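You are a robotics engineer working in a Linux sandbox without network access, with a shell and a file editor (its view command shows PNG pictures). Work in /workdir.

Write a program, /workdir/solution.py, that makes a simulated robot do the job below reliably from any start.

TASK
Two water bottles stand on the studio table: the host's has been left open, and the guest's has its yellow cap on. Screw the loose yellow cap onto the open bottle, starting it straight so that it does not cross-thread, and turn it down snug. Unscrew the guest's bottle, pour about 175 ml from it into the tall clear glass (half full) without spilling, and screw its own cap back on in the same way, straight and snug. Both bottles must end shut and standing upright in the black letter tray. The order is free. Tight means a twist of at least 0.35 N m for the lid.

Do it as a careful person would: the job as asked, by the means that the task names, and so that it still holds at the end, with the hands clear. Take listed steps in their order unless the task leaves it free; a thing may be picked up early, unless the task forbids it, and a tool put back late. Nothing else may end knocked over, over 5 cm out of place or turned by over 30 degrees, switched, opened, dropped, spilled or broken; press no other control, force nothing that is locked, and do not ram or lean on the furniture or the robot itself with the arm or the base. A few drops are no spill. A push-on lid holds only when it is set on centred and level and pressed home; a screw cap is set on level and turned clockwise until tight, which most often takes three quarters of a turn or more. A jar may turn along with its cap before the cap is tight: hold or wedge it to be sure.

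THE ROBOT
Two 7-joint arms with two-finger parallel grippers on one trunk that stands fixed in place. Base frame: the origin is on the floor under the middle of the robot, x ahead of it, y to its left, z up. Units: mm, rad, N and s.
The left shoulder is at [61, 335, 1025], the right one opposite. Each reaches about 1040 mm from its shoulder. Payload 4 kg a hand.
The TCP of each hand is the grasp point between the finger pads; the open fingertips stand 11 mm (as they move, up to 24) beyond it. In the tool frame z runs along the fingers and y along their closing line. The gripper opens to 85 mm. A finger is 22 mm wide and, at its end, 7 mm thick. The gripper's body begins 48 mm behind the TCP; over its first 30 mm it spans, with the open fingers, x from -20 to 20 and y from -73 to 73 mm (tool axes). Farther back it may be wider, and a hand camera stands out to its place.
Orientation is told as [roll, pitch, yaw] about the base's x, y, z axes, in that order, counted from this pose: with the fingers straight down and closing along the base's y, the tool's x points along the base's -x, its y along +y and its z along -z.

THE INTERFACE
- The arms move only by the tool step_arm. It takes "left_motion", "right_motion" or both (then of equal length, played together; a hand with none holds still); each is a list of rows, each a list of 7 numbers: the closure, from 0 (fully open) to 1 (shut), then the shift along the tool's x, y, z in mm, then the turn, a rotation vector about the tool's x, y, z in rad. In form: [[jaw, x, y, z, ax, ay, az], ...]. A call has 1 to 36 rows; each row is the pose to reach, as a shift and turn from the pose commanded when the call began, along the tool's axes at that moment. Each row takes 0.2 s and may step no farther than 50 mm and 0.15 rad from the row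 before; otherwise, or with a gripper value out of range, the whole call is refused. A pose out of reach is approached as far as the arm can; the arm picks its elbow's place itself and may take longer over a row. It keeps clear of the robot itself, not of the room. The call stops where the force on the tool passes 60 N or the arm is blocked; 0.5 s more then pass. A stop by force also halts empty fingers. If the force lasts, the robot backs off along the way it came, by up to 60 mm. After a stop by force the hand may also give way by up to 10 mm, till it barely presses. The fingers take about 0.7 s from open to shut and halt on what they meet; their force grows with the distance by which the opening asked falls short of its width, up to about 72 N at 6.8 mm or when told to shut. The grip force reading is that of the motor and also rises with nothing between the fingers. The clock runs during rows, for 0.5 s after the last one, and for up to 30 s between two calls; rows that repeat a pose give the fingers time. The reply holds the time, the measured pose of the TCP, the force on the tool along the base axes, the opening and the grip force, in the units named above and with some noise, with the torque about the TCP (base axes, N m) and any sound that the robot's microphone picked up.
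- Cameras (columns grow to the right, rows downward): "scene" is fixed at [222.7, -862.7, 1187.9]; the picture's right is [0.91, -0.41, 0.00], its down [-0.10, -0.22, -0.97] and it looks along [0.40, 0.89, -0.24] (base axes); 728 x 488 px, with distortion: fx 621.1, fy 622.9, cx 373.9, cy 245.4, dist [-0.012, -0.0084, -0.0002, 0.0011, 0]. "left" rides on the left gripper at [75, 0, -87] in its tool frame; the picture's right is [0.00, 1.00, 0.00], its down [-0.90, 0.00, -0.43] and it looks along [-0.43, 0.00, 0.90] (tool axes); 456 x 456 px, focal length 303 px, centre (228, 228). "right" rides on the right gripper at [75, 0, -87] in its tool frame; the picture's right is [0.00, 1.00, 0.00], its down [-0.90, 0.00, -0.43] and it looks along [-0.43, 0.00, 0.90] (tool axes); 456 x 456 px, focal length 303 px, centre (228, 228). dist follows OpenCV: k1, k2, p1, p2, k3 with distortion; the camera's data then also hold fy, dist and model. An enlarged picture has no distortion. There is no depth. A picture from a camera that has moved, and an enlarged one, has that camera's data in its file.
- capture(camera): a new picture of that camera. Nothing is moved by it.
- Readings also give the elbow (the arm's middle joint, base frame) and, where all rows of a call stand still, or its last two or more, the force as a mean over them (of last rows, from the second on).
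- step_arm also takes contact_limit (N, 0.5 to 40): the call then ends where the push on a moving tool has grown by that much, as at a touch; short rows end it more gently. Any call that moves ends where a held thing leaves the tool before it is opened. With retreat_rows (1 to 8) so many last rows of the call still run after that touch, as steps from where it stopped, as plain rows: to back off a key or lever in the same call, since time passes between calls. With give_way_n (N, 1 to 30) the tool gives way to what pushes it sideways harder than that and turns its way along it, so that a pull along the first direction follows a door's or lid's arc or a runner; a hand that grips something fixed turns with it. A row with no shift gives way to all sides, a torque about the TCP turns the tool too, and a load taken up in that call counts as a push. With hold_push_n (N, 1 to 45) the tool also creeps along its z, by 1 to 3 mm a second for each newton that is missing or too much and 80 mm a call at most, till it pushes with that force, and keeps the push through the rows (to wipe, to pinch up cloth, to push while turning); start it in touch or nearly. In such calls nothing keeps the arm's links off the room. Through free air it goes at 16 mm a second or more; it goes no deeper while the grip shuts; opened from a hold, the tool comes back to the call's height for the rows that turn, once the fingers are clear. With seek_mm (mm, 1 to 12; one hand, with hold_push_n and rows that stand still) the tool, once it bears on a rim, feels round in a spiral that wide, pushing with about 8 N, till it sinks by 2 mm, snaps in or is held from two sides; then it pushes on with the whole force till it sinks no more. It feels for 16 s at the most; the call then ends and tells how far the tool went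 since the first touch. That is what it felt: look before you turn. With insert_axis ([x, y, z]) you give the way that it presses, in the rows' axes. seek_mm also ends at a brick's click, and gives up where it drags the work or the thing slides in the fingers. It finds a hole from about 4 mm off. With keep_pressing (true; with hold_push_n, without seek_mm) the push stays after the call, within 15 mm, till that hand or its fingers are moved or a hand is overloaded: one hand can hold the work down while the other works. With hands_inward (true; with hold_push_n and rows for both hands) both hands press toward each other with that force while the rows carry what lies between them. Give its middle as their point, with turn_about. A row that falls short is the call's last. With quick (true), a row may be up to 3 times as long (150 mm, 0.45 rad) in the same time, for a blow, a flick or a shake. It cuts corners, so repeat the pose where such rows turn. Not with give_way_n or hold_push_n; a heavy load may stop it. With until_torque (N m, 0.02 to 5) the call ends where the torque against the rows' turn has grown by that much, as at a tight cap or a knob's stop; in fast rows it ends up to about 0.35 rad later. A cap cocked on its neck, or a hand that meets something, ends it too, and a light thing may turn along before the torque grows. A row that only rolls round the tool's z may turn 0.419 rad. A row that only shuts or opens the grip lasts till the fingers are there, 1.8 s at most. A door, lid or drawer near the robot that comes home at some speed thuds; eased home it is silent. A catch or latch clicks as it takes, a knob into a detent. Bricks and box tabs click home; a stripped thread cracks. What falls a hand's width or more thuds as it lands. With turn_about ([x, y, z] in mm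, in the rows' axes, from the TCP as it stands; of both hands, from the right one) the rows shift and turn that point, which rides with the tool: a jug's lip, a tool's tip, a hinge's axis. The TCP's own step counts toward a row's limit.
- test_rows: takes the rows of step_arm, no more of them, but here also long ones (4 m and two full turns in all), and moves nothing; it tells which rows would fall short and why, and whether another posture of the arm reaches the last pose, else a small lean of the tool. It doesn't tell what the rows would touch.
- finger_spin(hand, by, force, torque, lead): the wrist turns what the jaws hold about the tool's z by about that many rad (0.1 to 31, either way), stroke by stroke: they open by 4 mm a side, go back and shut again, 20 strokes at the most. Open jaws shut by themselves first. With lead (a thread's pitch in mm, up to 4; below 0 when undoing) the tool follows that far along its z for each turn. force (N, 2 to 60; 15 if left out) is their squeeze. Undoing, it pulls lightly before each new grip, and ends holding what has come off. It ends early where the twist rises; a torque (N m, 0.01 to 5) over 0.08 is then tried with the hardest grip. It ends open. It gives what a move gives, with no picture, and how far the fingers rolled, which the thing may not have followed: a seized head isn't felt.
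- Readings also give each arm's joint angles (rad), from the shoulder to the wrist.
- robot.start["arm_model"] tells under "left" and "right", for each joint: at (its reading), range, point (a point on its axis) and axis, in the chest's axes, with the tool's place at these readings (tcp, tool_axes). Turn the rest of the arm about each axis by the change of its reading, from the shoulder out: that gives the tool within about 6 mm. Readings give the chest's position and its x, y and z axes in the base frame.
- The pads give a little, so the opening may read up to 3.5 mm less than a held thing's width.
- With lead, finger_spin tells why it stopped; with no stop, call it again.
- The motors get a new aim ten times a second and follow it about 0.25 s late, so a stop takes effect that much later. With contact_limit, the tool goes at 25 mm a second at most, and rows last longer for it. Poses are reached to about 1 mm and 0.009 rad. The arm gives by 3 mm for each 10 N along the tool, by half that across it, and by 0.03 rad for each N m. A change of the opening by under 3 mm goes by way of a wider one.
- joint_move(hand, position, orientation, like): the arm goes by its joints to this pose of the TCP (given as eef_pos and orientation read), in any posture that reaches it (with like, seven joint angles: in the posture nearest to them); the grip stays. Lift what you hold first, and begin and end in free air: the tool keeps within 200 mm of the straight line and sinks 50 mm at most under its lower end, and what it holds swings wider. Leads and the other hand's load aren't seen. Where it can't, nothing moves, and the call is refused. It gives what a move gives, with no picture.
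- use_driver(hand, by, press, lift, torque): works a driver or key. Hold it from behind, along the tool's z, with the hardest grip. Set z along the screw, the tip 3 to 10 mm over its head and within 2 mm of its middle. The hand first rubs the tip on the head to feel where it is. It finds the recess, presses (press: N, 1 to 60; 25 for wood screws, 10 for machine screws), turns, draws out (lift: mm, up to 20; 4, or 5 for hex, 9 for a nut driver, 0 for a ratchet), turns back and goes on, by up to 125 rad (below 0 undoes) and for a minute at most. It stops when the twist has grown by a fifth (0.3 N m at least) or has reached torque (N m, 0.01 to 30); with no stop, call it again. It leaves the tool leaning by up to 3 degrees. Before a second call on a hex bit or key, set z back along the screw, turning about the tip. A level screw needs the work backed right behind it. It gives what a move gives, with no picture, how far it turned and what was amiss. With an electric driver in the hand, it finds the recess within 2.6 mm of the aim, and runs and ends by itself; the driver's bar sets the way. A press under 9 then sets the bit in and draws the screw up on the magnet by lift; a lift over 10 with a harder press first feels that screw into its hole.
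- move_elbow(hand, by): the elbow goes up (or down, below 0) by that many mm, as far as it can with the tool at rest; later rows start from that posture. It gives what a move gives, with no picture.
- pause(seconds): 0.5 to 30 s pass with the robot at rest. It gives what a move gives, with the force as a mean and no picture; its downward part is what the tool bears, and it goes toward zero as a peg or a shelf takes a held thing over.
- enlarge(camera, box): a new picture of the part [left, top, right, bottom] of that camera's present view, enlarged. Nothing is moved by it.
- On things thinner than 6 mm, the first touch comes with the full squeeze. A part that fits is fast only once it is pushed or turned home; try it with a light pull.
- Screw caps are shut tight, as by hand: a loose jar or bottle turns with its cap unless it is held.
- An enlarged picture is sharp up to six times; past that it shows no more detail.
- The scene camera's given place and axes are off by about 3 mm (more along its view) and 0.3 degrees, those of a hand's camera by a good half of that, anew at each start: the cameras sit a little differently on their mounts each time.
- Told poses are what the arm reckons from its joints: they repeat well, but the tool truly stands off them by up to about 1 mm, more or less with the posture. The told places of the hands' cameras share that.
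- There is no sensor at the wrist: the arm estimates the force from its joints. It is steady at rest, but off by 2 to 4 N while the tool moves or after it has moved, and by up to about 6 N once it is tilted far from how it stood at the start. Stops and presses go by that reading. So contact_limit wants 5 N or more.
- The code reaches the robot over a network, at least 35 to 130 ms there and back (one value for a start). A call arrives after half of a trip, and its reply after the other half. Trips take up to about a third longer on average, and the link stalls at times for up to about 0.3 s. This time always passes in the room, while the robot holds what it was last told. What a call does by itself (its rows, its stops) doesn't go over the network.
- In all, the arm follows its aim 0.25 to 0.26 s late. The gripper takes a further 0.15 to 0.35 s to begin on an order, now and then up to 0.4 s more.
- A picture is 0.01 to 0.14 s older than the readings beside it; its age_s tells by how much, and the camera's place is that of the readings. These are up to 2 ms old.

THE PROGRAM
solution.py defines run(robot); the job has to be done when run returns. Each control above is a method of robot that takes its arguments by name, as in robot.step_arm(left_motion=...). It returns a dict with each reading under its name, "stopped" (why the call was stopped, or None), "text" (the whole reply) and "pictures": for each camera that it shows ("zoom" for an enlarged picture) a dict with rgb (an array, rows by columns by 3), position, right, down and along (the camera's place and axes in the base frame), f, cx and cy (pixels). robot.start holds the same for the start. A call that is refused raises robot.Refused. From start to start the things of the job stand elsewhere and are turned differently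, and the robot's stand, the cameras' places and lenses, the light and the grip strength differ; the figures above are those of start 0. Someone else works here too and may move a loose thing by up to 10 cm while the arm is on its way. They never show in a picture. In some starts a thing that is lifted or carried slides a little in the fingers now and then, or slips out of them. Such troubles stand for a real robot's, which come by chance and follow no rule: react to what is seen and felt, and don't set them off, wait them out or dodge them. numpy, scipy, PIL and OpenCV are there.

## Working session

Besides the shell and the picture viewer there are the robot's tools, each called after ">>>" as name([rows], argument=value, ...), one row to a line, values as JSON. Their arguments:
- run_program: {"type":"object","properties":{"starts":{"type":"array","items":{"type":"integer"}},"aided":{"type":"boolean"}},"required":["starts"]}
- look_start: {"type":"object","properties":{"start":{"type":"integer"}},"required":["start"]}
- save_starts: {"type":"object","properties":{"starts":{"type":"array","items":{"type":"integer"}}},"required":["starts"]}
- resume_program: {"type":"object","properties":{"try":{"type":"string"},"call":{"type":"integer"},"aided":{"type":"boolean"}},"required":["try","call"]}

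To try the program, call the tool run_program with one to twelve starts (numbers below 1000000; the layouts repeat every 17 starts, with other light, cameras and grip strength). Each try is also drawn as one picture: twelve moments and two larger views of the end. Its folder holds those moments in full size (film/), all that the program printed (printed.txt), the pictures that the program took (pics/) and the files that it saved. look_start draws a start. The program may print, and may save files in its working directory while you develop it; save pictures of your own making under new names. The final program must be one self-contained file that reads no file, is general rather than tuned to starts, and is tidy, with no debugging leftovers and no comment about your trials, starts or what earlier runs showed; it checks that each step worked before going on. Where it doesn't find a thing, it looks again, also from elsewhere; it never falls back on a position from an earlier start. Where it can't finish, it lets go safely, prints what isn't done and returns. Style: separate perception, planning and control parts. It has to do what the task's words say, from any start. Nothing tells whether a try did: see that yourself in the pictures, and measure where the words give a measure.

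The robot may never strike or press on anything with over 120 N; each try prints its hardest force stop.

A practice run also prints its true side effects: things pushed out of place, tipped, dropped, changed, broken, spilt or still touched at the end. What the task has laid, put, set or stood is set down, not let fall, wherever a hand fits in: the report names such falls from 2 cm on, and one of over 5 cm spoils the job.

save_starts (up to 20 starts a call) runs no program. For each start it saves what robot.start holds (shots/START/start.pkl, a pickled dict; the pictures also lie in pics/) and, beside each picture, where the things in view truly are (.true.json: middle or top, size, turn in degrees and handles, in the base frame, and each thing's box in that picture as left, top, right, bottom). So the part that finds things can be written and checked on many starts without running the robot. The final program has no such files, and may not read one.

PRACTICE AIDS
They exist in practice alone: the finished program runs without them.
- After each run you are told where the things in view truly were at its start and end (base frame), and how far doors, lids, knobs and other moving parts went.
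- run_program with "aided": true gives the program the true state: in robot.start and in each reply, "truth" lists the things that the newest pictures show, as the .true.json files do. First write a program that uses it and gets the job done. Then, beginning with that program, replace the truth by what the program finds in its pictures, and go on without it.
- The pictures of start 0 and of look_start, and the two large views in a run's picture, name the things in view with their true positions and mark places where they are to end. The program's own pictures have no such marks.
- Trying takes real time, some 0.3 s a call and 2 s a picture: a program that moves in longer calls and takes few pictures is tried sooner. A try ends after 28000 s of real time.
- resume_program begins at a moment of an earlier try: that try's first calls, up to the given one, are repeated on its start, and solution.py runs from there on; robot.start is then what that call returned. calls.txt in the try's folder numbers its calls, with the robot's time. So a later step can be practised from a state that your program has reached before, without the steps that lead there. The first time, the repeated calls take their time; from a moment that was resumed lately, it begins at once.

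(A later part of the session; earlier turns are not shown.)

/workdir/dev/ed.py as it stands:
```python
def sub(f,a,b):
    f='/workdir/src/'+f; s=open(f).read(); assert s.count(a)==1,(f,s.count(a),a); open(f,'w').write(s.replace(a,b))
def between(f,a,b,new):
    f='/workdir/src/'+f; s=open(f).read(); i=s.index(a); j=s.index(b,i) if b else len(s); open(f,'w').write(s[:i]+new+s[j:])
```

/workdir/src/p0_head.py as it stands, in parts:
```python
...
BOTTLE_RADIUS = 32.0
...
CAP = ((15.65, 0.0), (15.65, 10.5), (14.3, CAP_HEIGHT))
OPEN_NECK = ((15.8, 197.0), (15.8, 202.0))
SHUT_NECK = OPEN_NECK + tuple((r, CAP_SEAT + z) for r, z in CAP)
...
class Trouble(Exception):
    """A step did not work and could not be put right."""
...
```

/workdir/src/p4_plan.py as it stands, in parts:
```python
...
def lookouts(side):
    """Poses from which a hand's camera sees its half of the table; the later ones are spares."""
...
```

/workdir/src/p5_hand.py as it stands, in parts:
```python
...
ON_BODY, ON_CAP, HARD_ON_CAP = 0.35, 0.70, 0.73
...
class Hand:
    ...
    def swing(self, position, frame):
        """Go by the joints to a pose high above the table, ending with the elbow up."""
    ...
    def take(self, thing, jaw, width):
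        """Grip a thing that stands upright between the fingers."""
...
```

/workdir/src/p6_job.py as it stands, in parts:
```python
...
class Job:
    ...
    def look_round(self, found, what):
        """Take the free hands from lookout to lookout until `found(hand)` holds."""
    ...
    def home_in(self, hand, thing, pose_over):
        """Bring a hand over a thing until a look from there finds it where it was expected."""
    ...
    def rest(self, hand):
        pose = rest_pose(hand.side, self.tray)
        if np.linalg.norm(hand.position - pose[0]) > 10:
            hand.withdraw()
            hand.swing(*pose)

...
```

```bash
cd /workdir; cat src/p4_plan.py src/p5_hand.py
```

```text
# ---------------------------------------------------------------- planning

SHOULDERS = {"left": np.array([61.0, 335.0, 1025.0]), "right": np.array([61.0, -335.0, 1025.0])}
UPPER_ARM, FOREARM, HAND_LENGTH = 420.8, 314.3, 309.5
JOINT_LIMITS = np.array([3.05, 2.2, 3.05, 2.53, 3.05, 2.04, 3.05])

SAFE_HEIGHT = 1100.0
BODY_GRIP = 115.0       # TCP over the bottle's foot when the body is held
CAP_GRIP = 26.0         # TCP over the cap's lower edge when the cap is held
HOVER = 70.0            # how far above a grip from the top the hand looks
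STAND_OFF = 75.0        # how far behind a grip from the side the hand looks
HOLD_PITCH = deg(12)
LOW_CARRY = TABLE + 35
HIGH_CARRY = TABLE + TRAY_WALL + 22
POUR_CARRY = TABLE + GLASS_HEIGHT + 25
READY_TILT = deg(55)    # no water runs yet
MOST_TILT = deg(88)


def side_frame(yaw, pitch):
    """Tool axes with the fingers toward `yaw` and `pitch` below level, the camera on top."""
    along = np.cos(pitch) * heading(yaw) - np.sin(pitch) * UP
    across = heading(yaw - np.pi / 2)
    return np.column_stack([np.cross(across, along), across, along])


def top_frame(yaw):
    return side_frame(yaw, np.pi / 2)


def upright(yaw):
    """Axes of an upright thing that share their y with a hand that heads toward `yaw`."""
    return turn(UP, yaw + np.pi)


def bearing(start, end):
    return float(np.arctan2(end[1] - start[1], end[0] - start[0]))


def wrap(angle):
    return (angle + np.pi) % (2 * np.pi) - np.pi


def posture(side, position, frame):
    """Joint angles that reach a pose with the elbow up."""
    arm = position - HAND_LENGTH * frame[:, 2] - SHOULDERS[side]
    swing = np.arctan2(arm[1], arm[0])
    bend = np.arccos(np.clip((arm @ arm - UPPER_ARM ** 2 - FOREARM ** 2)
                             / (2 * UPPER_ARM * FOREARM), -1, 1))
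    lift = (np.arctan2(np.hypot(*arm[:2]), arm[2])
            - np.arctan2(FOREARM * np.sin(bend), UPPER_ARM + FOREARM * np.cos(bend)))
    wrist = (turn(UP, swing) @ turn([0, 1, 0], lift + bend)).T @ frame @ np.diag([-1, -1, 1])
    twist, flex = np.arctan2(wrist[1, 2], wrist[0, 2]), np.arccos(np.clip(wrist[2, 2], -1, 1))
    roll = np.arctan2(wrist[2, 1], -wrist[2, 0])
    if abs(twist) > np.pi / 2 or (side == "left" and frame[2, 2] > -0.4):
        twist, flex, roll = wrap(twist + np.pi), -flex, wrap(roll + np.pi)
    sign = 1 if side == "left" else -1
    return np.array([-sign * swing, lift, 0, bend, sign * twist, flex, sign * roll])


def slack(side, poses):
    """The least room that any joint has left in any of the poses."""
    angles = np.array([posture(side, *pose) for pose in poses])
    return min((JOINT_LIMITS - np.abs(angles)).min(), angles[:, 3].min() - 0.2)


def room(points, radii, obstacles):
    """The least horizontal distance between some discs and the bottles or glass at `obstacles`."""
    if not len(obstacles):
        return np.inf
    apart = np.linalg.norm(np.asarray(points)[:, None, :2] - np.array(obstacles)[:, :2], axis=2)
    return float((apart.min(1) - radii).min()) - BOTTLE_RADIUS


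def hand_room(grip, yaw, obstacles, stand_off=0.0):
    """Room round the left hand, wrist and forearm when they hold a bottle from the side."""
    back = np.arange(0, HAND_LENGTH + stand_off, 20)
    hand = grip - back[:, None] * heading(yaw)
    forearm = hand[-1] + np.array([[40], [80], [120]]) * heading(bearing(hand[-1], SHOULDERS["left"]))
    radii = np.append(np.where(back < 100 + stand_off, 72, 52), [50, 45, 35])
    return room(np.vstack([hand, forearm]), radii, obstacles)


def strain(joint_slack, free_room):
    """What a plan costs for coming near the joints' limits or other things; inf if it cannot go."""
    if joint_slack < 0.02 or free_room < 8:
        return np.inf
    return 4 * max(0, 1 - joint_slack / 0.3) ** 2 + 4 * max(0, 1 - free_room / 70) ** 2


def cheapest(options, what):
    cost, choice = min(options, key=lambda option: option[0], default=(np.inf, None))
    if cost == np.inf:
        raise Trouble(f"no way to {what}")
    return choice


def hold_poses(foot, yaw):
    """The left hand's poses above, before and round a bottle's body."""
    grip, frame = foot + BODY_GRIP * UP, side_frame(yaw, HOLD_PITCH)
    before = grip - STAND_OFF * heading(yaw) + 25 * UP
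    return (at_height(before, SAFE_HEIGHT), frame), (before, frame), (grip, frame)


def hold_options(foot, obstacles):
    for yaw in deg(np.arange(-90, -19, 5)):
        poses = hold_poses(foot, yaw)
        level = (at_height(poses[1][0], 960), poses[1][1])
        cost = strain(slack("left", (*poses, level)), hand_room(foot, yaw, obstacles, STAND_OFF))
        yield cost + 0.3 * abs(yaw - bearing(SHOULDERS["left"], foot)), yaw


def plan_hold(foot, obstacles):
    """The heading from which the left hand best holds a bottle."""
    return cheapest(hold_options(foot, obstacles), "hold the bottle")


def top_slack(side, foot, heights):
    frame = top_frame(bearing(SHOULDERS[side], foot))
    return slack(side, [(at_height(foot, z), frame) for z in heights])


def plan_spot(tray, wish, obstacles):
    """A place in the tray, near `wish`, at which both hands can work on a bottle; and the heading."""
    options = []
    for x, y in product(range(-50, 51, 25), range(-100, 101, 25)):
        foot = tray.place(x, y)
        cost = strain(top_slack("right", foot, (980, SAFE_HEIGHT)), room([foot], 75, obstacles))
        if cost < np.inf:
            hold, yaw = min(hold_options(foot, obstacles))
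            options.append((cost + hold + gap((x, y), wish) / 60, (foot, yaw)))
    return cheapest(options, "work on the bottle in the tray")


def trace(corners, step):
    """Evenly spaced points along a line with corners."""
    corners = np.array(corners, float)
    ends = np.append(0, np.cumsum(np.linalg.norm(np.diff(corners, axis=0), axis=1)))
    along = np.linspace(0, ends[-1], int(ends[-1] / step) + 2)
    return np.column_stack([np.interp(along, ends, column) for column in corners.T])


def plan_route(start, goal, yaws, tray, obstacles, from_side):
    """Corners of the way that a bottle's foot takes: as low as it can be, and on the robot's side."""
    far = max(start[0], goal[0]) + 10
    vias = product(np.arange(far, tray.centre[0] - 180, -30),
                   np.arange(min(start[1], goal[1]) - 30, max(start[1], goal[1]) + 60, 30))
    walls, options = tray.walls(), []
    for via in [[], *([at_height(point, TABLE)] for point in vias)]:
        corners = [at_height(point, TABLE) for point in (start, *via, goal)]
        points = trace(corners, 15)
        free, joints = room(points, BOTTLE_RADIUS, obstacles), 1.0
        if from_side:
            stages = list(zip(points, np.linspace(*yaws, len(points))))[::4]
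            free = min(free, *(hand_room(point, yaw, obstacles) for point, yaw in stages))
            joints = slack("left", [hold_poses(at_height(point, HIGH_CARRY), yaw)[2]
                                    for point, yaw in stages])
        low = room(points, 0, walls) > 22
        length = sum(gap(a, b) for a, b in zip(corners, corners[1:]))
        options.append((strain(joints, free) + length / 100 + 2 * (not low),
                        [at_height(point, LOW_CARRY if low else HIGH_CARRY) for point in corners]))
    return cheapest(options, "carry the bottle")


def plan_cap_pick(foot, tray, obstacles):
    """The heading at which the right hand has most room round a cap that lies at `foot`."""
    ahead, options = bearing(SHOULDERS["right"], foot), []
    body = np.array([[0, 0, 0], [75, 0, 0], [-30, 0, 0], [0, 40, 0], [0, -40, 0]])
    fingers = np.array([[0, y, 0] for y in (-36, -18, 0, 18, 36)])
    for yaw in ahead + deg(np.arange(-150, 151, 15)):
        frame = turn(UP, yaw).T
        free = min(room(foot + body @ frame, np.array([46, 32, 32, 25, 25]), obstacles),
                   room(foot + fingers @ frame, 12 - BOTTLE_RADIUS, tray.walls()))
        options.append((strain(1, free + 6) + 0.2 * abs(yaw - ahead), yaw))
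    return cheapest(options, "reach the cap")


def pour_pose(load, glass, yaw, tilt):
    """The hand's pose that tilts its bottle over the glass with the lip as low as is safe."""
    forward = heading(yaw + np.pi / 2)
    profile = trace([(MOUTH_RADIUS, MOUTH_HEIGHT), (14, 211), (17, 196), (14, 188),
                     (BOTTLE_RADIUS, 128), (BOTTLE_RADIUS, 0)], 2)
    out, up = (profile - profile[0]).T
    angle = max(tilt, READY_TILT)
    ahead = 3 + out * np.cos(angle) + up * np.sin(angle)
    drop = out * np.sin(angle) - up * np.cos(angle)
    near_rim = np.minimum(ahead + GLASS_RADIUS + 7, 0) * 4
    lip_z = max((drop + near_rim).max() + TABLE + GLASS_HEIGHT + 9, drop.max() + HIGH_CARRY - 5)
    lip = load.foot + load.axes @ [0, -MOUTH_RADIUS, MOUTH_HEIGHT]

    def frame(angle):
        return turn(heading(yaw), -angle) @ upright(yaw) @ load.axes.T

    position = at_height(glass + 3 * forward, lip_z) - frame(angle) @ lip
    early = max(0.0, 1 - tilt / READY_TILT)
    position[2] += early * (POUR_CARRY - (frame(0) @ load.foot)[2] - position[2])
    return position, frame(tilt)


def plan_pour(load, glass, start, start_yaw, obstacles):
    """The heading of the left hand while it pours."""
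    options = []
    for yaw in deg(np.arange(-95, -34, 5)):
        poses = [pour_pose(load, glass, yaw, tilt) for tilt in np.linspace(0, MOST_TILT, 7)]
        for share in (0.25, 0.5, 0.75):
            between = start_yaw + share * (yaw - start_yaw)
            poses.append((start + share * (poses[0][0] - start), side_frame(between, HOLD_PITCH)))
        body = glass - np.array([[60], [120], [180]]) * heading(yaw + np.pi / 2)
        free = min(room(body, BOTTLE_RADIUS, obstacles), hand_room(poses[0][0], yaw, obstacles))
        options.append((strain(slack("left", poses), free) + abs(yaw - deg(-65)), yaw))
    return cheapest(options, "pour")


def aim(position, target, above_axis=0.0):
    """A pose from which the hand's camera shows a target, that angle above its picture's middle."""
    yaw, pitch = bearing(position, target), 0.0
    for _ in range(3):
        eye = position + side_frame(yaw, pitch) @ [75, 0, -87]
        pitch = np.arctan2(eye[2] - target[2], gap(eye, target)) - deg(25.5) + above_axis
    return position, side_frame(yaw, pitch)


def glass_watch_pose(glass, spot, tray):
    """Where the right hand watches the glass, past the cap that it holds and clear of the left."""
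    x = min(glass[0] + 60, tray.centre[0] + 70)
    return aim(np.array([x, spot[1] - 210, SAFE_HEIGHT]), glass + GLASS_HEIGHT / 2 * UP, deg(14))


def lookouts(side):
    """Poses from which a hand's camera sees its half of the table; the later ones are spares."""
    sign = 1 if side == "left" else -1
    places = [(370, 130, -10, 55), (370, 420, 0, 55), (330, 280, 0, 45), (400, 620, 5, 55),
              (480, 400, 0, 65), (480, 130, -10, 65)]
    return [(np.array([x, sign * y, 1190.0]), side_frame(sign * deg(yaw), deg(pitch)))
            for x, y, yaw, pitch in places]


def rest_pose(side, tray):
    """A pose out of the other hand's way; the right hand has the tray in view from there."""
    if side == "left":
        return np.array([330.0, 520.0, 1230.0]), side_frame(0, deg(55))
    return aim(np.array([320.0, -300.0, 1290.0]), tray.centre, deg(17))


# ---------------------------------------------------------------- control

OPEN, ROUND_BODY, ROUND_CAP, LOOSE_ON_CAP = 0.0, 0.1, 0.42, 0.53
ON_BODY, ON_CAP, HARD_ON_CAP = 0.35, 0.70, 0.73
THREAD_LEAD = 4.0 / (2 * np.pi)
REFERENCE = np.diag([-1.0, 1.0, -1.0])


@dataclass(eq=False)
class Thing:
    """A cap or a bottle, known by its yellow part, and where it last stood."""
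    name: str
    shape: tuple
    foot: np.ndarray = None


@dataclass
class Load:
    """How a held thing sits in the hand, in the tool's axes."""
    thing: Thing
    shape: tuple
    width: float
    foot: np.ndarray
    axes: np.ndarray
    seen_tilt: float = 0.0
    slid: float = 0.0
    leaned: float = 0.0


class Hand:
    """One arm with its gripper and camera."""

    def __init__(self, robot, side, readings):
        self.robot, self.side, self.readings = robot, side, readings
        self.jaw = OPEN
        self.load = None
        self.eye = Eye(robot, self)

    def read(self, name):
        return np.array(self.readings[f"{self.side}_{name}"], float)

    @property
    def position(self):
        return self.read("eef_pos")

    @property
    def frame(self):
        return Rotation.from_euler("xyz", self.read("orientation")).as_matrix() @ REFERENCE

    @property
    def yaw(self):
        return wrap(bearing((0, 0), self.frame[:, 1]) + np.pi / 2)

    @property
    def sideways(self):
        return self.frame[2, 2] > -0.5

    def call(self, control, **arguments):
        """Use a control of the robot; returns why it stopped early, or None."""
        try:
            reply = getattr(self.robot, control)(**arguments)
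        except self.robot.Refused as refusal:
            raise Trouble(f"the {self.side} hand's {control} was refused: {refusal}") from None
        self.readings.update(reply)
        if self.load and self.read("grip_width") < self.load.width - 3.5:
            self.lose_load()
        return reply["stopped"]

    def play(self, poses, **options):
        """Pass through poses, one to a row; returns why the hand stopped early, or None."""
        position, frame = self.position, self.frame
        for first in range(0, len(poses), 36):
            rows, spin = [], np.zeros(3)
            for target, axes in poses[first:first + 36]:
                short = Rotation.from_matrix(frame.T @ axes).as_rotvec()
                long = short - 2 * np.pi * short / max(np.linalg.norm(short), 1e-9)
                spin = min(short, long, key=lambda way: np.linalg.norm(way - spin))
                rows.append([self.jaw, *map(float, frame.T @ (target - position)), *map(float, spin)])
            stopped = self.call("step_arm", **{f"{self.side}_motion": rows}, **options)
            if stopped:
                return stopped
            position, frame = target, axes
        return None

    def follow(self, poses):
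        """Pass through poses, which has to bring the hand to the last one."""
        stopped = self.play(poses)
        if stopped or np.linalg.norm(self.position - poses[-1][0]) > 8:
            raise Trouble(f"the {self.side} hand did not get through: {stopped or 'out of reach'}")

    def line(self, position, frame, step, eased=True):
        """Poses on the straight way to a pose."""
        start, axes = self.position, self.frame
        spin = Rotation.from_matrix(axes.T @ frame).as_rotvec()
        rows = max(np.linalg.norm(position - start) / step, np.linalg.norm(spin) / 0.14)
        shares = ease(rows) if eased else np.linspace(0, 1, int(rows) + 2)[1:]
        return [(start + share * (position - start), axes @ turn(spin, share)) for share in shares]

    def go(self, position, frame=None):
        frame = self.frame if frame is None else frame
        self.follow(self.line(position, frame, 25 if self.load else 45))

    def swing(self, position, frame):
        """Go by the joints to a pose high above the table, ending with the elbow up."""
        angles = Rotation.from_matrix(frame @ REFERENCE).as_euler("xyz")
        stopped = self.call("joint_move", hand=self.side, position=position.tolist(),
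                            orientation=angles.tolist(),
                            like=posture(self.side, position, frame).tolist())
        if stopped or np.linalg.norm(self.position - position) > 8:
            raise Trouble(f"the {self.side} arm did not get through: {stopped or 'out of reach'}")

    def feel(self, position, frame=None, step=1.5, limit=6):
        """Move gently toward a pose; returns whether the hand met something on the way."""
        frame = self.frame if frame is None else frame
        return bool(self.play(self.line(position, frame, step, eased=False), contact_limit=limit))

    def creep(self, position, frame):
        """Move to a pose beside or round a thing, where nothing should be met."""
        if self.feel(position, frame, 5, 9) and self.feel(position, frame, 2, 9):
            raise Trouble(f"the {self.side} hand met something on its way in")

    def roll_poses(self, angle, step, rise=0.0):
        """Poses that turn the hand anticlockwise, seen from above, about the thing that it holds."""
        position, frame = self.position, self.frame
        pivot = position + frame @ self.load.foot if self.load else position
        turns = np.linspace(0, angle, int(abs(angle) / step) + 2)[1:]
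        return [(pivot + turn(UP, a) @ (position - pivot) + rise * a * UP, turn(UP, a) @ frame)
                for a in turns]

    def pause(self, seconds):
        self.call("pause", seconds=seconds)

    def set_jaw(self, jaw):
        self.jaw = jaw
        self.play([(self.position, self.frame)])

    def release(self, jaw):
        self.load = None
        self.set_jaw(jaw)

    def take(self, thing, jaw, width):
        """Grip a thing that stands upright between the fingers."""
        self.set_jaw(jaw)
        self.pause(0.5)
        if abs(self.read("grip_width") - width) > 3.5 or self.read("grip_force") < 12:
            raise Trouble(f"the {self.side} hand did not get hold of the {thing.name}")
        foot = self.frame.T @ (thing.foot - self.position) * [1, 0, 1]
        self.load = Load(thing, OPEN_NECK if self.sideways else thing.shape,
                         self.read("grip_width"), foot, self.frame.T @ upright(self.yaw))

    def learn_load(self):
        """See how the gripped thing sits in the hand while it is known to be upright."""
        seen = self.sight_load()
        if seen is None:
            raise Trouble(f"the {self.load.thing.name} does not sit rightly in the {self.side} hand")
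        middle = shape_middle(self.load.shape) * UP
        part = seen.foot + self.load.axes @ turn([0, 1, 0], seen.tilt) @ middle
        self.load.foot = (part - self.load.axes @ middle) * [1, 0, 1]
        self.load.seen_tilt = seen.tilt

    def sight_load(self):
        """Fit the held thing in a new picture; its foot is given in the tool's axes."""
        shape, frame = self.load.shape, self.frame
        foot, axes = self.position + frame @ self.load.foot, frame @ self.load.axes
        view = self.eye.close(foot + shape_middle(shape) * axes[:, 2], 64)
        if view is None:
            return None
        seen = fit_yellow(view, shape, foot, axes, held=True)
        if seen.support < 0.6:
            return None
        return Sighting(frame.T @ (seen.foot - self.position), seen.tilt, seen.support)

    def check_load(self):
        """Look at the held thing and note how it has slid; returns whether it has."""
        seen, load = self.sight_load(), self.load
        if seen is None:
            raise Trouble(f"the {load.thing.name} has moved out of sight in the {self.side} hand")
        middle = shape_middle(load.shape) * UP
        part = (seen.foot + load.axes @ turn([0, 1, 0], seen.tilt) @ middle) * [1, 0, 1]
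        slid = np.linalg.norm(part - load.foot - load.axes @ middle)
        leaned = seen.tilt - load.seen_tilt
        if slid < 1.0 and abs(leaned) < deg(2):
            return False
        print(f"The {load.thing.name} has slid by {slid:.1f} mm and {np.degrees(leaned):.1f} degrees.")
        load.axes = load.axes @ turn([0, 1, 0], leaned)
        load.foot = part - load.axes @ middle
        load.slid += slid
        load.leaned += leaned
        return True

    def lose_load(self):
        thing = self.load.thing
        thing.foot = at_height(self.position + self.frame @ self.load.foot, thing.foot[2])
        self.load = None
        raise Trouble(f"the {thing.name} slipped out of the {self.side} hand")

    def pose_for(self, foot, yaw):
        """The pose that puts the held thing upright with its foot at `foot`."""
        frame = upright(yaw) @ self.load.axes.T
        return foot - frame @ self.load.foot, frame

    @property
    def load_foot(self):
        return self.position + self.frame @ self.load.foot

    def carry(self, corners, yaw):
        """Take the held thing's foot along a line with corners, turning to `yaw` on the way."""
        points = trace([self.load_foot, *corners], 1)
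        start, change = self.yaw, wrap(yaw - self.yaw)
        shares = ease(max(len(points) / 22, abs(change) / 0.1))
        self.follow([self.pose_for(points[round(share * (len(points) - 1))], start + share * change)
                     for share in shares])

    def set_down(self, foot):
        """Lower the held thing until it stands at `foot`."""
        self.carry([foot + 25 * UP], self.yaw)
        self.check_load()
        self.carry([foot + 7 * UP], self.yaw)
        for _ in range(3):
            if self.feel(*self.pose_for(foot - 9 * UP, self.yaw)) and self.load_foot[2] < foot[2] + 5:
                self.load.thing.foot = at_height(self.load_foot, foot[2])
                return
        raise Trouble(f"the {self.load.thing.name} did not come to stand")

    def withdraw(self):
        """Let go of what stands between the fingers and rise clear of everything."""
        if self.position[2] < SAFE_HEIGHT - 20 and self.sideways and not self.load:
            self.release(OPEN)
            self.go(self.position - STAND_OFF * heading(self.yaw))
        elif not self.load and self.jaw > LOOSE_ON_CAP:
            self.release(LOOSE_ON_CAP)
        if self.position[2] < SAFE_HEIGHT - 5:
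            self.go(at_height(self.position, SAFE_HEIGHT))


def ease(rows):
    """Shares of a way that starts and ends slowly and is nowhere faster than one of `rows` rows."""
    count = int(rows * np.pi / 2) + 1
    return (1 - np.cos(np.pi * np.arange(1, count + 1) / count)) / 2
```

```bash
cd /workdir; cat src/p6_job.py; cat dev/devtail.py dev/build.py dev/ed.py dev/rp.py
```

```text
SURVEY_AREA = ((250.0, -650.0), (880.0, 720.0))
POUR_LEVEL = GLASS_FLOOR + 175e3 / (np.pi * GLASS_BORE ** 2)
LEVEL_PER_TILT = 8.5 / deg(1)
SNUG = 0.55


class Job:
    """What is known of the table, and the steps of the job."""

    def __init__(self, robot):
        readings = dict(robot.start)
        self.left, self.right = (Hand(robot, side, readings) for side in ("left", "right"))
        self.host = Thing("host's bottle", OPEN_NECK)
        self.guest = Thing("guest's bottle", SHUT_NECK)
        self.caps = {self.host: Thing("host's cap", CAP), self.guest: Thing("guest's cap", CAP)}
        self.tray = self.glass = self.level = None
        self.tight = set()
        self.calibrated = False

    # Finding things

    def floor_at(self, point):
        return TRAY_FLOOR if self.tray and self.tray.contains(point) else TABLE

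    def obstacles(self, *apart_from):
        standing = [b.foot for b in (self.host, self.guest) if b not in apart_from]
        return [foot for foot in (*standing, self.glass) if foot is not None]

    def spot(self, hand, thing, view=None):
        """Look for a thing from where the hand is, first at its last place; True if it was found."""
        def places():
            if thing.foot is not None:
                yield thing.foot
            found = yellow_candidates(view or hand.eye.wide(), thing.shape, TABLE)
            if thing.foot is not None:
                found.sort(key=lambda foot: gap(foot, thing.foot))
            others = [] if thing.shape is CAP else self.obstacles(thing)
            yield from [foot for foot in found if room([foot], 0, others) > 10][:3]

        for place in places():
            foot = hand.eye.measure(thing.shape, at_height(place, self.floor_at(place)))
            if foot is not None:
                thing.foot = at_height(foot, self.floor_at(foot))
                return True
        return False

    def look_round(self, found, what):
        """Take the free hands from lookout to lookout until `found(hand)` holds."""
        for hand in (self.right, self.left):
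            if hand.load and hand is self.left:
                continue
            hand.withdraw()
            for pose in lookouts(hand.side):
                if self.left.load and pose[0][1] > -200:
                    continue
                hand.swing(*pose)
                if found(hand):
                    self.rest(hand)
                    return
            self.rest(hand)
        raise Trouble(f"the {what} is nowhere to be seen")

    def home_in(self, hand, thing, pose_over):
        """Bring a hand over a thing until a look from there finds it where it was expected."""
        for _ in range(5):
            expected = thing.foot
            hand.swing(*pose_over(expected))
            if not self.spot(hand, thing):
                self.look_round(lambda looker: self.spot(looker, thing), thing.name)
            elif gap(thing.foot, expected) < 12:
                return
        raise Trouble(f"the {thing.name} does not stay in its place")

    def survey(self):
        """Find the bottles, the loose cap, the tray and the glass."""
        views = []
        for index in range(len(lookouts("left"))):
            for hand in (self.left, self.right):
                (hand.go if index else hand.swing)(*lookouts(hand.side)[index])
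                views.append(hand.eye.wide())
                for thing in (self.host, self.guest, self.caps[self.host]):
                    if thing.foot is None:
                        self.spot(hand, thing, views[-1])
            if index == 0:
                continue
            if self.tray is None:
                self.tray = locate_tray(views, *SURVEY_AREA, deg(np.arange(-45, 45.1, 1.5)))
            things = (self.host, self.guest, self.caps[self.host])
            if self.tray and all(thing.foot is not None for thing in things) and self.pick_glass(views):
                return
        raise Trouble("not everything that the job needs is in sight")

    def pick_glass(self, views, low=SURVEY_AREA[0], high=SURVEY_AREA[1]):
        """Let the left hand look down into the likeliest places until one holds the glass."""
        bottles = [self.host.foot, self.guest.foot]
        places = [foot for score, foot in glass_candidates(views, low, high, 1.5)
                  if score > 0.15 and room([foot], 0, bottles) > 20 and not self.tray.contains(foot)]
        for foot in places[:3]:
            if foot[1] < 100:
                self.rest(self.right)
            self.left.go(*aim(at_height(foot - [70, 0, 0], SAFE_HEIGHT + 20), foot + GLASS_HEIGHT * UP))
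            self.glass = self.left.eye.measure_glass(foot, 12)
            if self.glass is not None:
                return True
        return False

    def find_glass(self):
        """Make sure of the glass's place with the empty left hand."""
        near = self.glass
        self.left.swing(*aim(at_height(near - [70, 0, 0], SAFE_HEIGHT + 20), near + GLASS_HEIGHT * UP))
        self.glass = self.left.eye.measure_glass(near)
        views = []
        for pose in lookouts("left"):
            if self.glass is not None:
                return
            self.left.go(*pose)
            views.append(self.left.eye.wide())
            if len(views) > 1:
                self.pick_glass(views)
        if self.glass is None:
            self.glass = near
            raise Trouble("the glass is nowhere to be seen")

    def check_tray(self):
        """Let the right hand look at the tray again; returns whether it has been moved."""
        old = self.tray
        tray = locate_tray([self.right.eye.wide()], old.centre[:2] - 350, old.centre[:2] + 350,
                           old.yaw + deg(np.arange(-30, 30.1, 1.5)))
        if tray and (gap(tray.centre, old.centre) > 12 or abs(tray.yaw - old.yaw) > deg(4)):
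            print("The tray has been moved.")
            self.tray = tray
        return self.tray is not old

    def calibrate(self, bottle):
        """Find where the right camera truly sits, from two looks at a neck with the wrist rolled."""
        hand, ahead = self.right, bearing(SHOULDERS["right"], bottle.foot)
        hand.swing(bottle.foot + (CAP_SEAT + CAP_GRIP + HOVER) * UP, top_frame(ahead + 1.4))
        feet, frames = [], []
        for roll in (-2.8, None):
            feet.append(hand.eye.measure(bottle.shape, bottle.foot))
            frames.append(hand.frame)
            if feet[-1] is None:
                raise Trouble(f"the neck of the {bottle.name} cannot be made out")
            if roll:
                hand.follow(hand.roll_poses(roll, 0.14))
        error = np.linalg.solve((frames[0] - frames[1])[:2, :2], (feet[0] - feet[1])[:2])
        error = np.append(error, bottle.foot[2] - np.mean(feet, axis=0)[2])
        hand.eye.shift -= error
        bottle.foot = at_height(feet[0] - frames[0] @ error, bottle.foot[2])
        self.calibrated = True

    # Holding and carrying bottles

    def rest(self, hand):
        pose = rest_pose(hand.side, self.tray)
        if np.linalg.norm(hand.position - pose[0]) > 10:
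            hand.withdraw()
            hand.swing(*pose)

    def hold(self, bottle):
        """Grip a standing bottle's body with the left hand."""
        hand = self.left
        hand.release(OPEN)
        self.home_in(hand, bottle, lambda foot: hold_poses(foot, plan_hold(foot, self.obstacles(bottle)))[0])
        yaw = hand.yaw
        hand.go(*hold_poses(bottle.foot, yaw)[1])
        self.close_on(bottle)

    def close_on(self, bottle):
        """Centre the open left hand on the bottle that stands before or in it, and grip."""
        hand, yaw = self.left, self.left.yaw
        foot = hand.eye.measure(bottle.shape, bottle.foot)
        if foot is None:
            raise Trouble(f"the {bottle.name} is not in front of the left hand")
        bottle.foot = at_height(foot, bottle.foot[2])
        hand.creep(*hold_poses(bottle.foot, yaw)[2])
        hand.take(bottle, ON_BODY, 2 * BOTTLE_RADIUS - 2.5)
        hand.learn_load()

    def lift_by_cap(self, bottle):
        """Grip a shut bottle's cap from above with the left hand."""
        hand, height = self.left, CAP_SEAT + CAP_GRIP - 2
        hand.release(ROUND_CAP)
        self.home_in(hand, bottle, lambda foot: (at_height(foot, SAFE_HEIGHT - 20), top_frame(0)))
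        hand.go(bottle.foot + (height + 35) * UP, top_frame(0))
        foot = hand.eye.measure(bottle.shape, bottle.foot)
        if foot is None:
            raise Trouble(f"the {bottle.name} is not under the left hand")
        bottle.foot = at_height(foot, bottle.foot[2])
        hand.creep(bottle.foot + height * UP, top_frame(0))
        hand.take(bottle, HARD_ON_CAP, 31.5)
        hand.learn_load()

    def put_in_tray(self, bottle):
        """Carry the held bottle to a place in the tray where both hands can work on it."""
        hand, wish = self.left, (50, -100) if bottle is self.host else (0, 60)
        self.check_tray()
        for _ in range(3):
            foot, yaw = plan_spot(self.tray, wish, self.obstacles(bottle))
            yaw = yaw if hand.sideways else hand.yaw
            route = plan_route(hand.load_foot, foot, (hand.yaw, yaw), self.tray,
                               self.obstacles(bottle), hand.sideways)
            hand.carry([at_height(hand.load_foot, LOW_CARRY)], hand.yaw)
            hand.check_load()
            hand.carry(route[:1], hand.yaw)
            hand.carry(route[1:], yaw)
            if not self.check_tray():
                hand.set_down(foot)
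                return
        raise Trouble("the tray does not stay in its place")

    def regrip(self, bottle):
        """Let a bottle that has just been set down find its own upright, and hold it again."""
        self.left.release(ROUND_BODY)
        self.left.pause(0.7)
        self.close_on(bottle)

    def in_tray(self, bottle):
        return self.tray.contains(bottle.foot, BOTTLE_RADIUS + 5)

    def hold_in_tray(self, bottle):
        """End with the bottle standing in the tray and the left hand round it."""
        hand = self.left
        if hand.load:
            return
        self.rest(self.right)
        by_cap = top_slack("left", bottle.foot, (980, SAFE_HEIGHT - 20)) > 0.1
        if not self.in_tray(bottle) and bottle.shape is SHUT_NECK and by_cap:
            self.find_glass()
            self.lift_by_cap(bottle)
            self.put_in_tray(bottle)
            hand.release(ROUND_CAP)
            hand.withdraw()
            self.find_glass()
        self.hold(bottle)
        if not self.in_tray(bottle):
            self.put_in_tray(bottle)
            self.regrip(bottle)

    # Caps

    def pick_cap(self, cap):
        """Pick a lying cap up with the right hand."""
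        hand = self.right
        hand.release(ROUND_CAP)
        self.home_in(hand, cap, lambda foot: (
            at_height(foot, SAFE_HEIGHT), top_frame(plan_cap_pick(foot, self.tray, self.obstacles()))))
        frame = top_frame(hand.yaw)
        hand.go(cap.foot + (CAP_GRIP + 40) * UP, frame)
        foot = hand.eye.measure(CAP, cap.foot)
        if foot is None:
            raise Trouble(f"the {cap.name} is not under the right hand")
        cap.foot = at_height(foot, cap.foot[2])
        hand.creep(cap.foot + CAP_GRIP * UP, frame)
        hand.take(cap, ON_CAP, 31.5)
        hand.learn_load()
        hand.go(hand.position + 25 * UP)
        hand.check_load()
        hand.withdraw()

    def seat_cap(self, bottle):
        """Set the held cap level and centred on the held bottle's neck."""
        hand, yaw = self.right, bearing(SHOULDERS["right"], bottle.foot) + 2.6
        hand.swing(at_height(bottle.foot, SAFE_HEIGHT), top_frame(yaw))
        hand.check_load()
        hand.go(*hand.pose_for(bottle.foot + (CAP_SEAT + HOVER) * UP, yaw))
        foot = hand.eye.measure(OPEN_NECK, bottle.foot)
        if foot is None:
            raise Trouble(f"the neck of the {bottle.name} cannot be made out")
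        bottle.foot = at_height(foot, bottle.foot[2])
        above = bottle.foot + (MOUTH_HEIGHT + 3) * UP
        hand.go(*hand.pose_for(above + 12 * UP, yaw))
        hand.check_load()
        hand.go(*hand.pose_for(above, yaw))
        for _ in range(3):
            met = hand.feel(*hand.pose_for(bottle.foot + (CAP_SEAT - 3) * UP, yaw), step=1.0)
            if met and hand.load_foot[2] < bottle.foot[2] + CAP_SEAT + 6.5:
                return
        raise Trouble(f"the cap does not go onto the {bottle.name}")

    def twist(self):
        """The torque about the upright that the right hand feels at rest."""
        self.right.pause(0.5)
        return float(self.right.read("moment")[2])

    def screw_down(self, bottle):
        """Turn the seated cap clockwise until it is snug."""
        hand, turned = self.right, 0.0
        for stroke in range(3):
            for angle, step in ((4.1, 0.14), (1.2, 0.04)):
                start = hand.yaw
                stopped = hand.play(hand.roll_poses(-angle, step), hold_push_n=6, until_torque=0.45)
                turned += (start - hand.yaw + 0.3) % (2 * np.pi) - 0.3
                if stopped:
                    break
            if stopped:
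                break
            self.shift_grip(5.3)
        height = hand.load_foot[2] - bottle.foot[2] - CAP_SEAT
        print(f"turned {np.degrees(turned):.0f} height {height:.1f}")
        if not stopped or turned < deg(180) or height > 2.5:
            raise Trouble(f"the cap does not run down the thread of the {bottle.name}")
        slack_twist = self.twist()
        for _ in range(14):
            hand.play(hand.roll_poses(-0.02, 0.03))
            felt = self.twist() - slack_twist
            print(f"twist {felt:.2f}")
            if felt > SNUG:
                return
        raise Trouble(f"the cap of the {bottle.name} does not get snug")

    def shift_grip(self, angle):
        """Roll the right hand round a cap that stays on its neck, and grip it again."""
        hand, cap, jaw = self.right, self.right.load.thing, self.right.jaw
        cap.foot = hand.load_foot
        hand.release(LOOSE_ON_CAP)
        hand.follow(hand.roll_poses(angle, 0.14))
        hand.take(cap, jaw, 31.5)

    def shut(self, bottle):
        """End with the bottle in the tray under its own cap, snug, and the hands off it."""
        hand = self.right
        self.hold_in_tray(bottle)
        if not self.calibrated:
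            self.calibrate(bottle)
        if not hand.load:
            hand.withdraw()
            self.pick_cap(self.caps[bottle])
        self.seat_cap(bottle)
        self.screw_down(bottle)
        hand.release(LOOSE_ON_CAP)
        bottle.shape = SHUT_NECK
        self.tight.add(bottle)
        hand.go(bottle.foot + (CAP_SEAT + CAP_GRIP + HOVER) * UP)
        if hand.eye.measure(SHUT_NECK, bottle.foot) is None:
            print(f"The cap of the {bottle.name} does not look straight.")
        self.rest(hand)
        self.left.release(OPEN)
        self.left.withdraw()

    def unscrew(self, bottle):
        """Take the cap off the held bottle with the right hand."""
        hand, cap = self.right, self.caps[bottle]
        frame = top_frame(bearing(SHOULDERS["right"], bottle.foot) - 2.6)
        hand.release(LOOSE_ON_CAP)
        hand.swing(at_height(bottle.foot, SAFE_HEIGHT), frame)
        hand.go(bottle.foot + (CAP_SEAT + CAP_GRIP + 40) * UP, frame)
        foot = hand.eye.measure(SHUT_NECK, bottle.foot)
        if foot is None:
            raise Trouble(f"the cap of the {bottle.name} cannot be made out")
        bottle.foot = at_height(foot, bottle.foot[2])
        cap.foot = bottle.foot + CAP_SEAT * UP
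        hand.creep(cap.foot + CAP_GRIP * UP, frame)
        hand.take(cap, HARD_ON_CAP, 31.5)
        for _ in range(3):
            hand.follow(hand.roll_poses(0.4, 0.05, THREAD_LEAD))
            hand.follow(hand.roll_poses(4.8, 0.14, THREAD_LEAD + 0.2))
            if not hand.feel(hand.position + 14 * UP, limit=8):
                break
            self.shift_grip(-5.2)
        else:
            raise Trouble(f"the cap does not come off the {bottle.name}")
        bottle.shape = OPEN_NECK
        hand.go(hand.position + (HOVER - 14) * UP)
        hand.check_load()
        if hand.eye.measure(OPEN_NECK, bottle.foot) is None:
            raise Trouble(f"the {bottle.name} does not look open")
        self.left.learn_load()
        hand.withdraw()

    # Pouring

    def watch_glass(self):
        """Let the right hand look at the glass; returns whether it stands where it was thought to."""
        eye, near = self.right.eye, self.glass
        foot = eye.measure_glass(near)
        if foot is None:
            for _, place in glass_candidates([eye.wide()], near[:2] - 130, near[:2] + 130, 1.5)[:4]:
                foot = eye.measure_glass(place, 12)
                if foot is not None:
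                    break
            else:
                raise Trouble("the glass is out of sight")
        if gap(foot, near) < 9:
            return True
        print("The glass has been moved.")
        self.glass = foot
        return False

    def tilt(self, yaw, start, end, step):
        """Turn the bottle over the glass from one tilt to another."""
        hand = self.left
        hand.follow([pour_pose(hand.load, self.glass, yaw, start + share * (end - start))
                     for share in ease(abs(end - start) / step)])

    def pour(self, bottle):
        """Pour from the open, held bottle until the glass shows the wanted level."""
        hand = self.left
        self.right.swing(*glass_watch_pose(self.glass, bottle.foot, self.tray))
        hand.carry([at_height(bottle.foot, LOW_CARRY)], hand.yaw)
        hand.check_load()
        hand.carry([at_height(bottle.foot, POUR_CARRY)], hand.yaw)
        for _ in range(4):
            yaw = plan_pour(hand.load, self.glass, hand.position, hand.yaw, [self.host.foot])
            position, frame = pour_pose(hand.load, self.glass, yaw, 0.0)
            hand.carry([position + frame @ hand.load.foot], yaw)
            if not hand.check_load() and self.watch_glass():
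                break
        else:
            raise Trouble("the bottle and the glass do not stay in their places")
        self.tilt(yaw, 0.0, READY_TILT, deg(4))
        tilt = READY_TILT
        try:
            hand.check_load()
            middle = self.glass + GLASS_HEIGHT / 2 * UP
            empty = self.right.eye.close(middle, 190)
            glass = locate_glass(empty, self.glass, 15)
            if glass is None:
                raise Trouble("the glass is not under the bottle")
            self.level = GLASS_FLOOR
            while self.level < POUR_LEVEL - 1.5 and tilt < MOST_TILT:
                dry = deg(8) if tilt < deg(62) else deg(3)
                step = np.clip(0.7 * (POUR_LEVEL - self.level) / LEVEL_PER_TILT, deg(0.3), deg(3))
                step = max(step, dry if tilt < deg(62) else 0)
                self.tilt(yaw, tilt, tilt + step, deg(1.2))
                tilt += step
                hand.pause(1.5)
                self.level = water_level(empty, self.right.eye.close(middle, 190), glass)
                print(f"tilt {np.degrees(tilt):.1f} level {self.level}")
        finally:
            if hand.load:
                self.tilt(yaw, tilt, READY_TILT, deg(5))
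                hand.pause(1.5)
                self.tilt(yaw, READY_TILT, 0.0, deg(4))
        self.level = water_level(empty, self.right.eye.close(middle, 190), glass)
        print(f"The glass holds about {np.pi * GLASS_BORE ** 2 * (self.level - GLASS_FLOOR) / 1e3:.0f} ml.")

    def bring_back(self, bottle):
        """Return the bottle from over the glass to its place in the tray."""
        hand = self.left
        self.rest(self.right)
        foot, yaw = bottle.foot, plan_hold(bottle.foot, self.obstacles(bottle))
        if self.check_tray():
            foot, yaw = plan_spot(self.tray, (0, 60), self.obstacles(bottle))
        hand.check_load()
        hand.carry([at_height(foot, POUR_CARRY)], yaw)
        hand.set_down(foot)
        self.regrip(bottle)

    def serve_guest(self):
        bottle = self.guest
        if self.level is None:
            self.hold_in_tray(bottle)
            if bottle.shape is SHUT_NECK:
                self.unscrew(bottle)
            self.pour(bottle)
            self.bring_back(bottle)
        self.shut(bottle)


def run(robot):
    job = Job(robot)
    job.survey()
    job.shut(job.host)
    job.serve_guest()


# ======== DEV LOGGING (not part of the final program) ========
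import time as _time, sys as _sys, traceback as _tb, builtins as _bi
_log = open('log.txt', 'w'); _T0 = _time.time(); _N = [0]
def _w(s): _log.write(s + '\n'); _log.flush()
def print(*a): _w('>>> ' + ' '.join(map(str, a))); _bi.print(*a)
def _f(v, n=1): return '[' + ' '.join(f'{x:.{n}f}' for x in np.ravel(v)) + ']'
def _who():
    return '/'.join(f.name for f in _tb.extract_stack()[:-2] if f.name not in ('run', 'call', 'play', 'follow', 'wrapped', '<module>', '<lambda>', 'places') and 'solution' in f.filename)[-60:]
class _Spy:
    def __init__(s, r): s._r = r; s.start = r.start; s.Refused = r.Refused; s.T = {}
    def __getattr__(s, name):
        def wrapped(**k):
            _N[0] += 1; t = _time.time()
            r = getattr(s._r, name)(**k)
            o = f'{_N[0]} {_who()} {name}'
            if 'time' in r:
                h = k.get('hand') or ('left' if 'left_motion' in k else 'right' if 'right_motion' in k else None)
                for h in ([h] if h else ['left', 'right']):
                    o += f" {h[0].upper()} p{_f(r[h+'_eef_pos'])} F{_f(r[h+'_ft_force'],0)} Mz{r[h+'_moment'][2]:.2f} w{r[h+'_grip_width']} g{r[h+'_grip_force']:.0f}"
                    if name != 'pause': o += f" q{_f(r[h+'_joint angles'])}"
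                o += f" t{r['time']:.0f}/{_time.time()-_T0:.0f}"
                if r['stopped']: o += ' STOP ' + r['stopped'][:150]
                ex = {a: b for a, b in r.items() if 'joints allow' not in a and not a.startswith(('left_', 'right_', 'chest', 'stopped')) and a not in ('text', 'time', 'truth', 'pictures')}
                if ex: o += f' EXTRA {ex}'
            _w(o)
            for t in r.get('truth', []):
                if t['name'] in ('water bottle', 'lid', 'tall glass', 'letter tray'):
                    key = (t['name'], tuple(t['centre']), t['tilt'])
                    if key not in s.T: s.T[key] = 1; _w(f"      TRUE {t['name']} {t['centre']} tilt {t['tilt']} yaw {t['yaw']}")
            return r
        return wrapped
def _trace(name, fmt):
    f = globals()[name]
    def wrapped(*a, **k):
        r = f(*a, **k); _w(f'      {name} ' + fmt(r, *a)); return r
    globals()[name] = wrapped
_trace('fit_yellow', lambda r, v, sh, foot, *a: f"{len(sh)} {_f(r.foot)} d{_f(r.foot-foot)} tilt {np.degrees(r.tilt):.1f} sup {r.support:.2f}")
_trace('glass_candidates', lambda r, *a: ' '.join(f'{s:.2f}{_f(p[:2],0)}' for s, p in r[:3]))
_trace('locate_tray', lambda r, *a: f'{_f(r.centre)} {np.degrees(r.yaw):.1f}' if r else 'None')
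_trace('cheapest', lambda r, o, what: f'{what}: {r}'.replace('\n', ''))
np.set_printoptions(precision=2, suppress=True, linewidth=200)
_run = run
def run(robot):
    try: _run(_Spy(robot))
    except Exception: _w(_tb.format_exc()); _bi.print(_tb.format_exc()[-400:])
    _w(f'END wall {_time.time()-_T0:.0f}')
import glob,sys
def source(upto='p9'):
    return ''.join(open(f).read() for f in sorted(glob.glob('/workdir/src/p*.py')) if f.split('/')[-1][:2]<=upto)
if __name__=='__main__':
    s=source()
    if 'final' not in sys.argv: s+=open('/workdir/dev/devtail.py').read()
    open('/workdir/solution.py','w').write(s); compile(s,'s','exec'); print(len(s.splitlines()),'lines')
def sub(f,a,b):
    f='/workdir/src/'+f; s=open(f).read(); assert s.count(a)==1,(f,s.count(a),a); open(f,'w').write(s.replace(a,b))
def between(f,a,b,new):
    f='/workdir/src/'+f; s=open(f).read(); i=s.index(a); j=s.index(b,i) if b else len(s); open(f,'w').write(s[:i]+new+s[j:])
"""pictures of a run by the call number of log.txt"""
import glob,re,sys,pics
def files(run):
    run=run if '/' in run else '/workdir/runs/'+run
    calls=[l.split() for l in open(run+'/log.txt') if re.match(r'\d+ \S+ (capture|enlarge)$',l.strip())]
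    fs=[f for f in sorted(glob.glob(run+'/pics/*.png'),key=lambda f:int(f.split('/')[-1].split('_')[0])) if not f.split('/')[-1].startswith('000')]
    return {int(c[0]):(f,c[1]) for c,f in zip(calls,fs)}
def pic(run,n): return pics.load(files(run)[n][0])
if __name__=='__main__':
    from mont import mont
    out=[]
    for a in sys.argv[3:]:
        if ':' in a: run,a=a.split(':')
        out+=[files(run)[int(n)][0] for n in a.split(',')]
    mont(out,int(sys.argv[1]),int(sys.argv[2]))
```

```bash
cd /workdir; tail -30 runs/010_start1/log.txt | cut -c1-220
```

```text
  File "solution.py", line 1398, in run
    try: _run(_Spy(robot))
         ~~~~^^^^^^^^^^^^^
  File "solution.py", line 1351, in run
    job.shut(job.host)
    ~~~~~~~~^^^^^^^^^^
  File "solution.py", line 1210, in shut
    self.hold_in_tray(bottle)
    ~~~~~~~~~~~~~~~~~^^^^^^^^
  File "solution.py", line 1122, in hold_in_tray
    self.hold(bottle)
    ~~~~~~~~~^^^^^^^^
  File "solution.py", line 1051, in hold
    self.home_in(hand, bottle, lambda foot: hold_poses(foot, plan_hold(foot, self.obstacles(bottle)))[0])
    ~~~~~~~~~~~~^^^^^^^^^^^^^^^^^^^^^^^^^^^^^^^^^^^^^^^^^^^^^^^^^^^^^^^^^^^^^^^^^^^^^^^^^^^^^^^^^^^^^^^^^
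  File "solution.py", line 956, in home_in
    self.look_round(lambda looker: self.spot(looker, thing), thing.name)
    ~~~~~~~~~~~~~~~^^^^^^^^^^^^^^^^^^^^^^^^^^^^^^^^^^^^^^^^^^^^^^^^^^^^^
  File "solution.py", line 943, in look_round
    hand.swing(*pose)
    ~~~~~~~~~~^^^^^^^
  File "solution.py", line 751, in swing
    stopped = self.call("joint_move", hand=self.side, position=position.tolist(),
                        orientation=angles.tolist(),
                        like=posture(self.side, position, frame).tolist())
  File "solution.py", line 708, in call
    raise Trouble(f"the {self.side} hand's {control} was refused: {refusal}") from None
<run_path>.Trouble: the right hand's joint_move was refused: it found no way there; nothing moved

END wall 69
```

```bash
cd /workdir/dev; cat > e1.py <<'EOF'
from ed import *
sub('p0_head.py','OPEN_NECK = ((15.8, 197.0), (15.8, 202.0))','OPEN_NECK = ((15.8, 197.3), (15.8, 201.5))')
sub('p5_hand.py','ON_BODY, ON_CAP, HARD_ON_CAP = 0.35, 0.70, 0.73','ON_BODY, ON_CAP, HARD_ON_CAP = 0.39, 0.70, 0.73')
sub('p6_job.py','hand.take(bottle, ON_BODY, 2 * BOTTLE_RADIUS - 2.5)','hand.take(bottle, ON_BODY, 59.5)')
between('p6_job.py','    def look_round(self','    def home_in(','''    def look_round(self, found, what):
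        """Take the free hands from lookout to lookout until `found(hand)` holds."""
        hands = [self.right] if self.left.load else [self.left, self.right]
        for hand in hands:
            self.rest(hand)
        for hand in hands:
            for pose in lookouts(hand.side):
                if self.left.load and pose[0][1] > -200:
                    continue
                hand.swing(*pose)
                if found(hand):
                    self.rest(hand)
                    return
            self.rest(hand)
        raise Trouble(f"the {what} is nowhere to be seen")

''')
EOF
python3 e1.py; python3 build.py
```

```text
1442 lines
```

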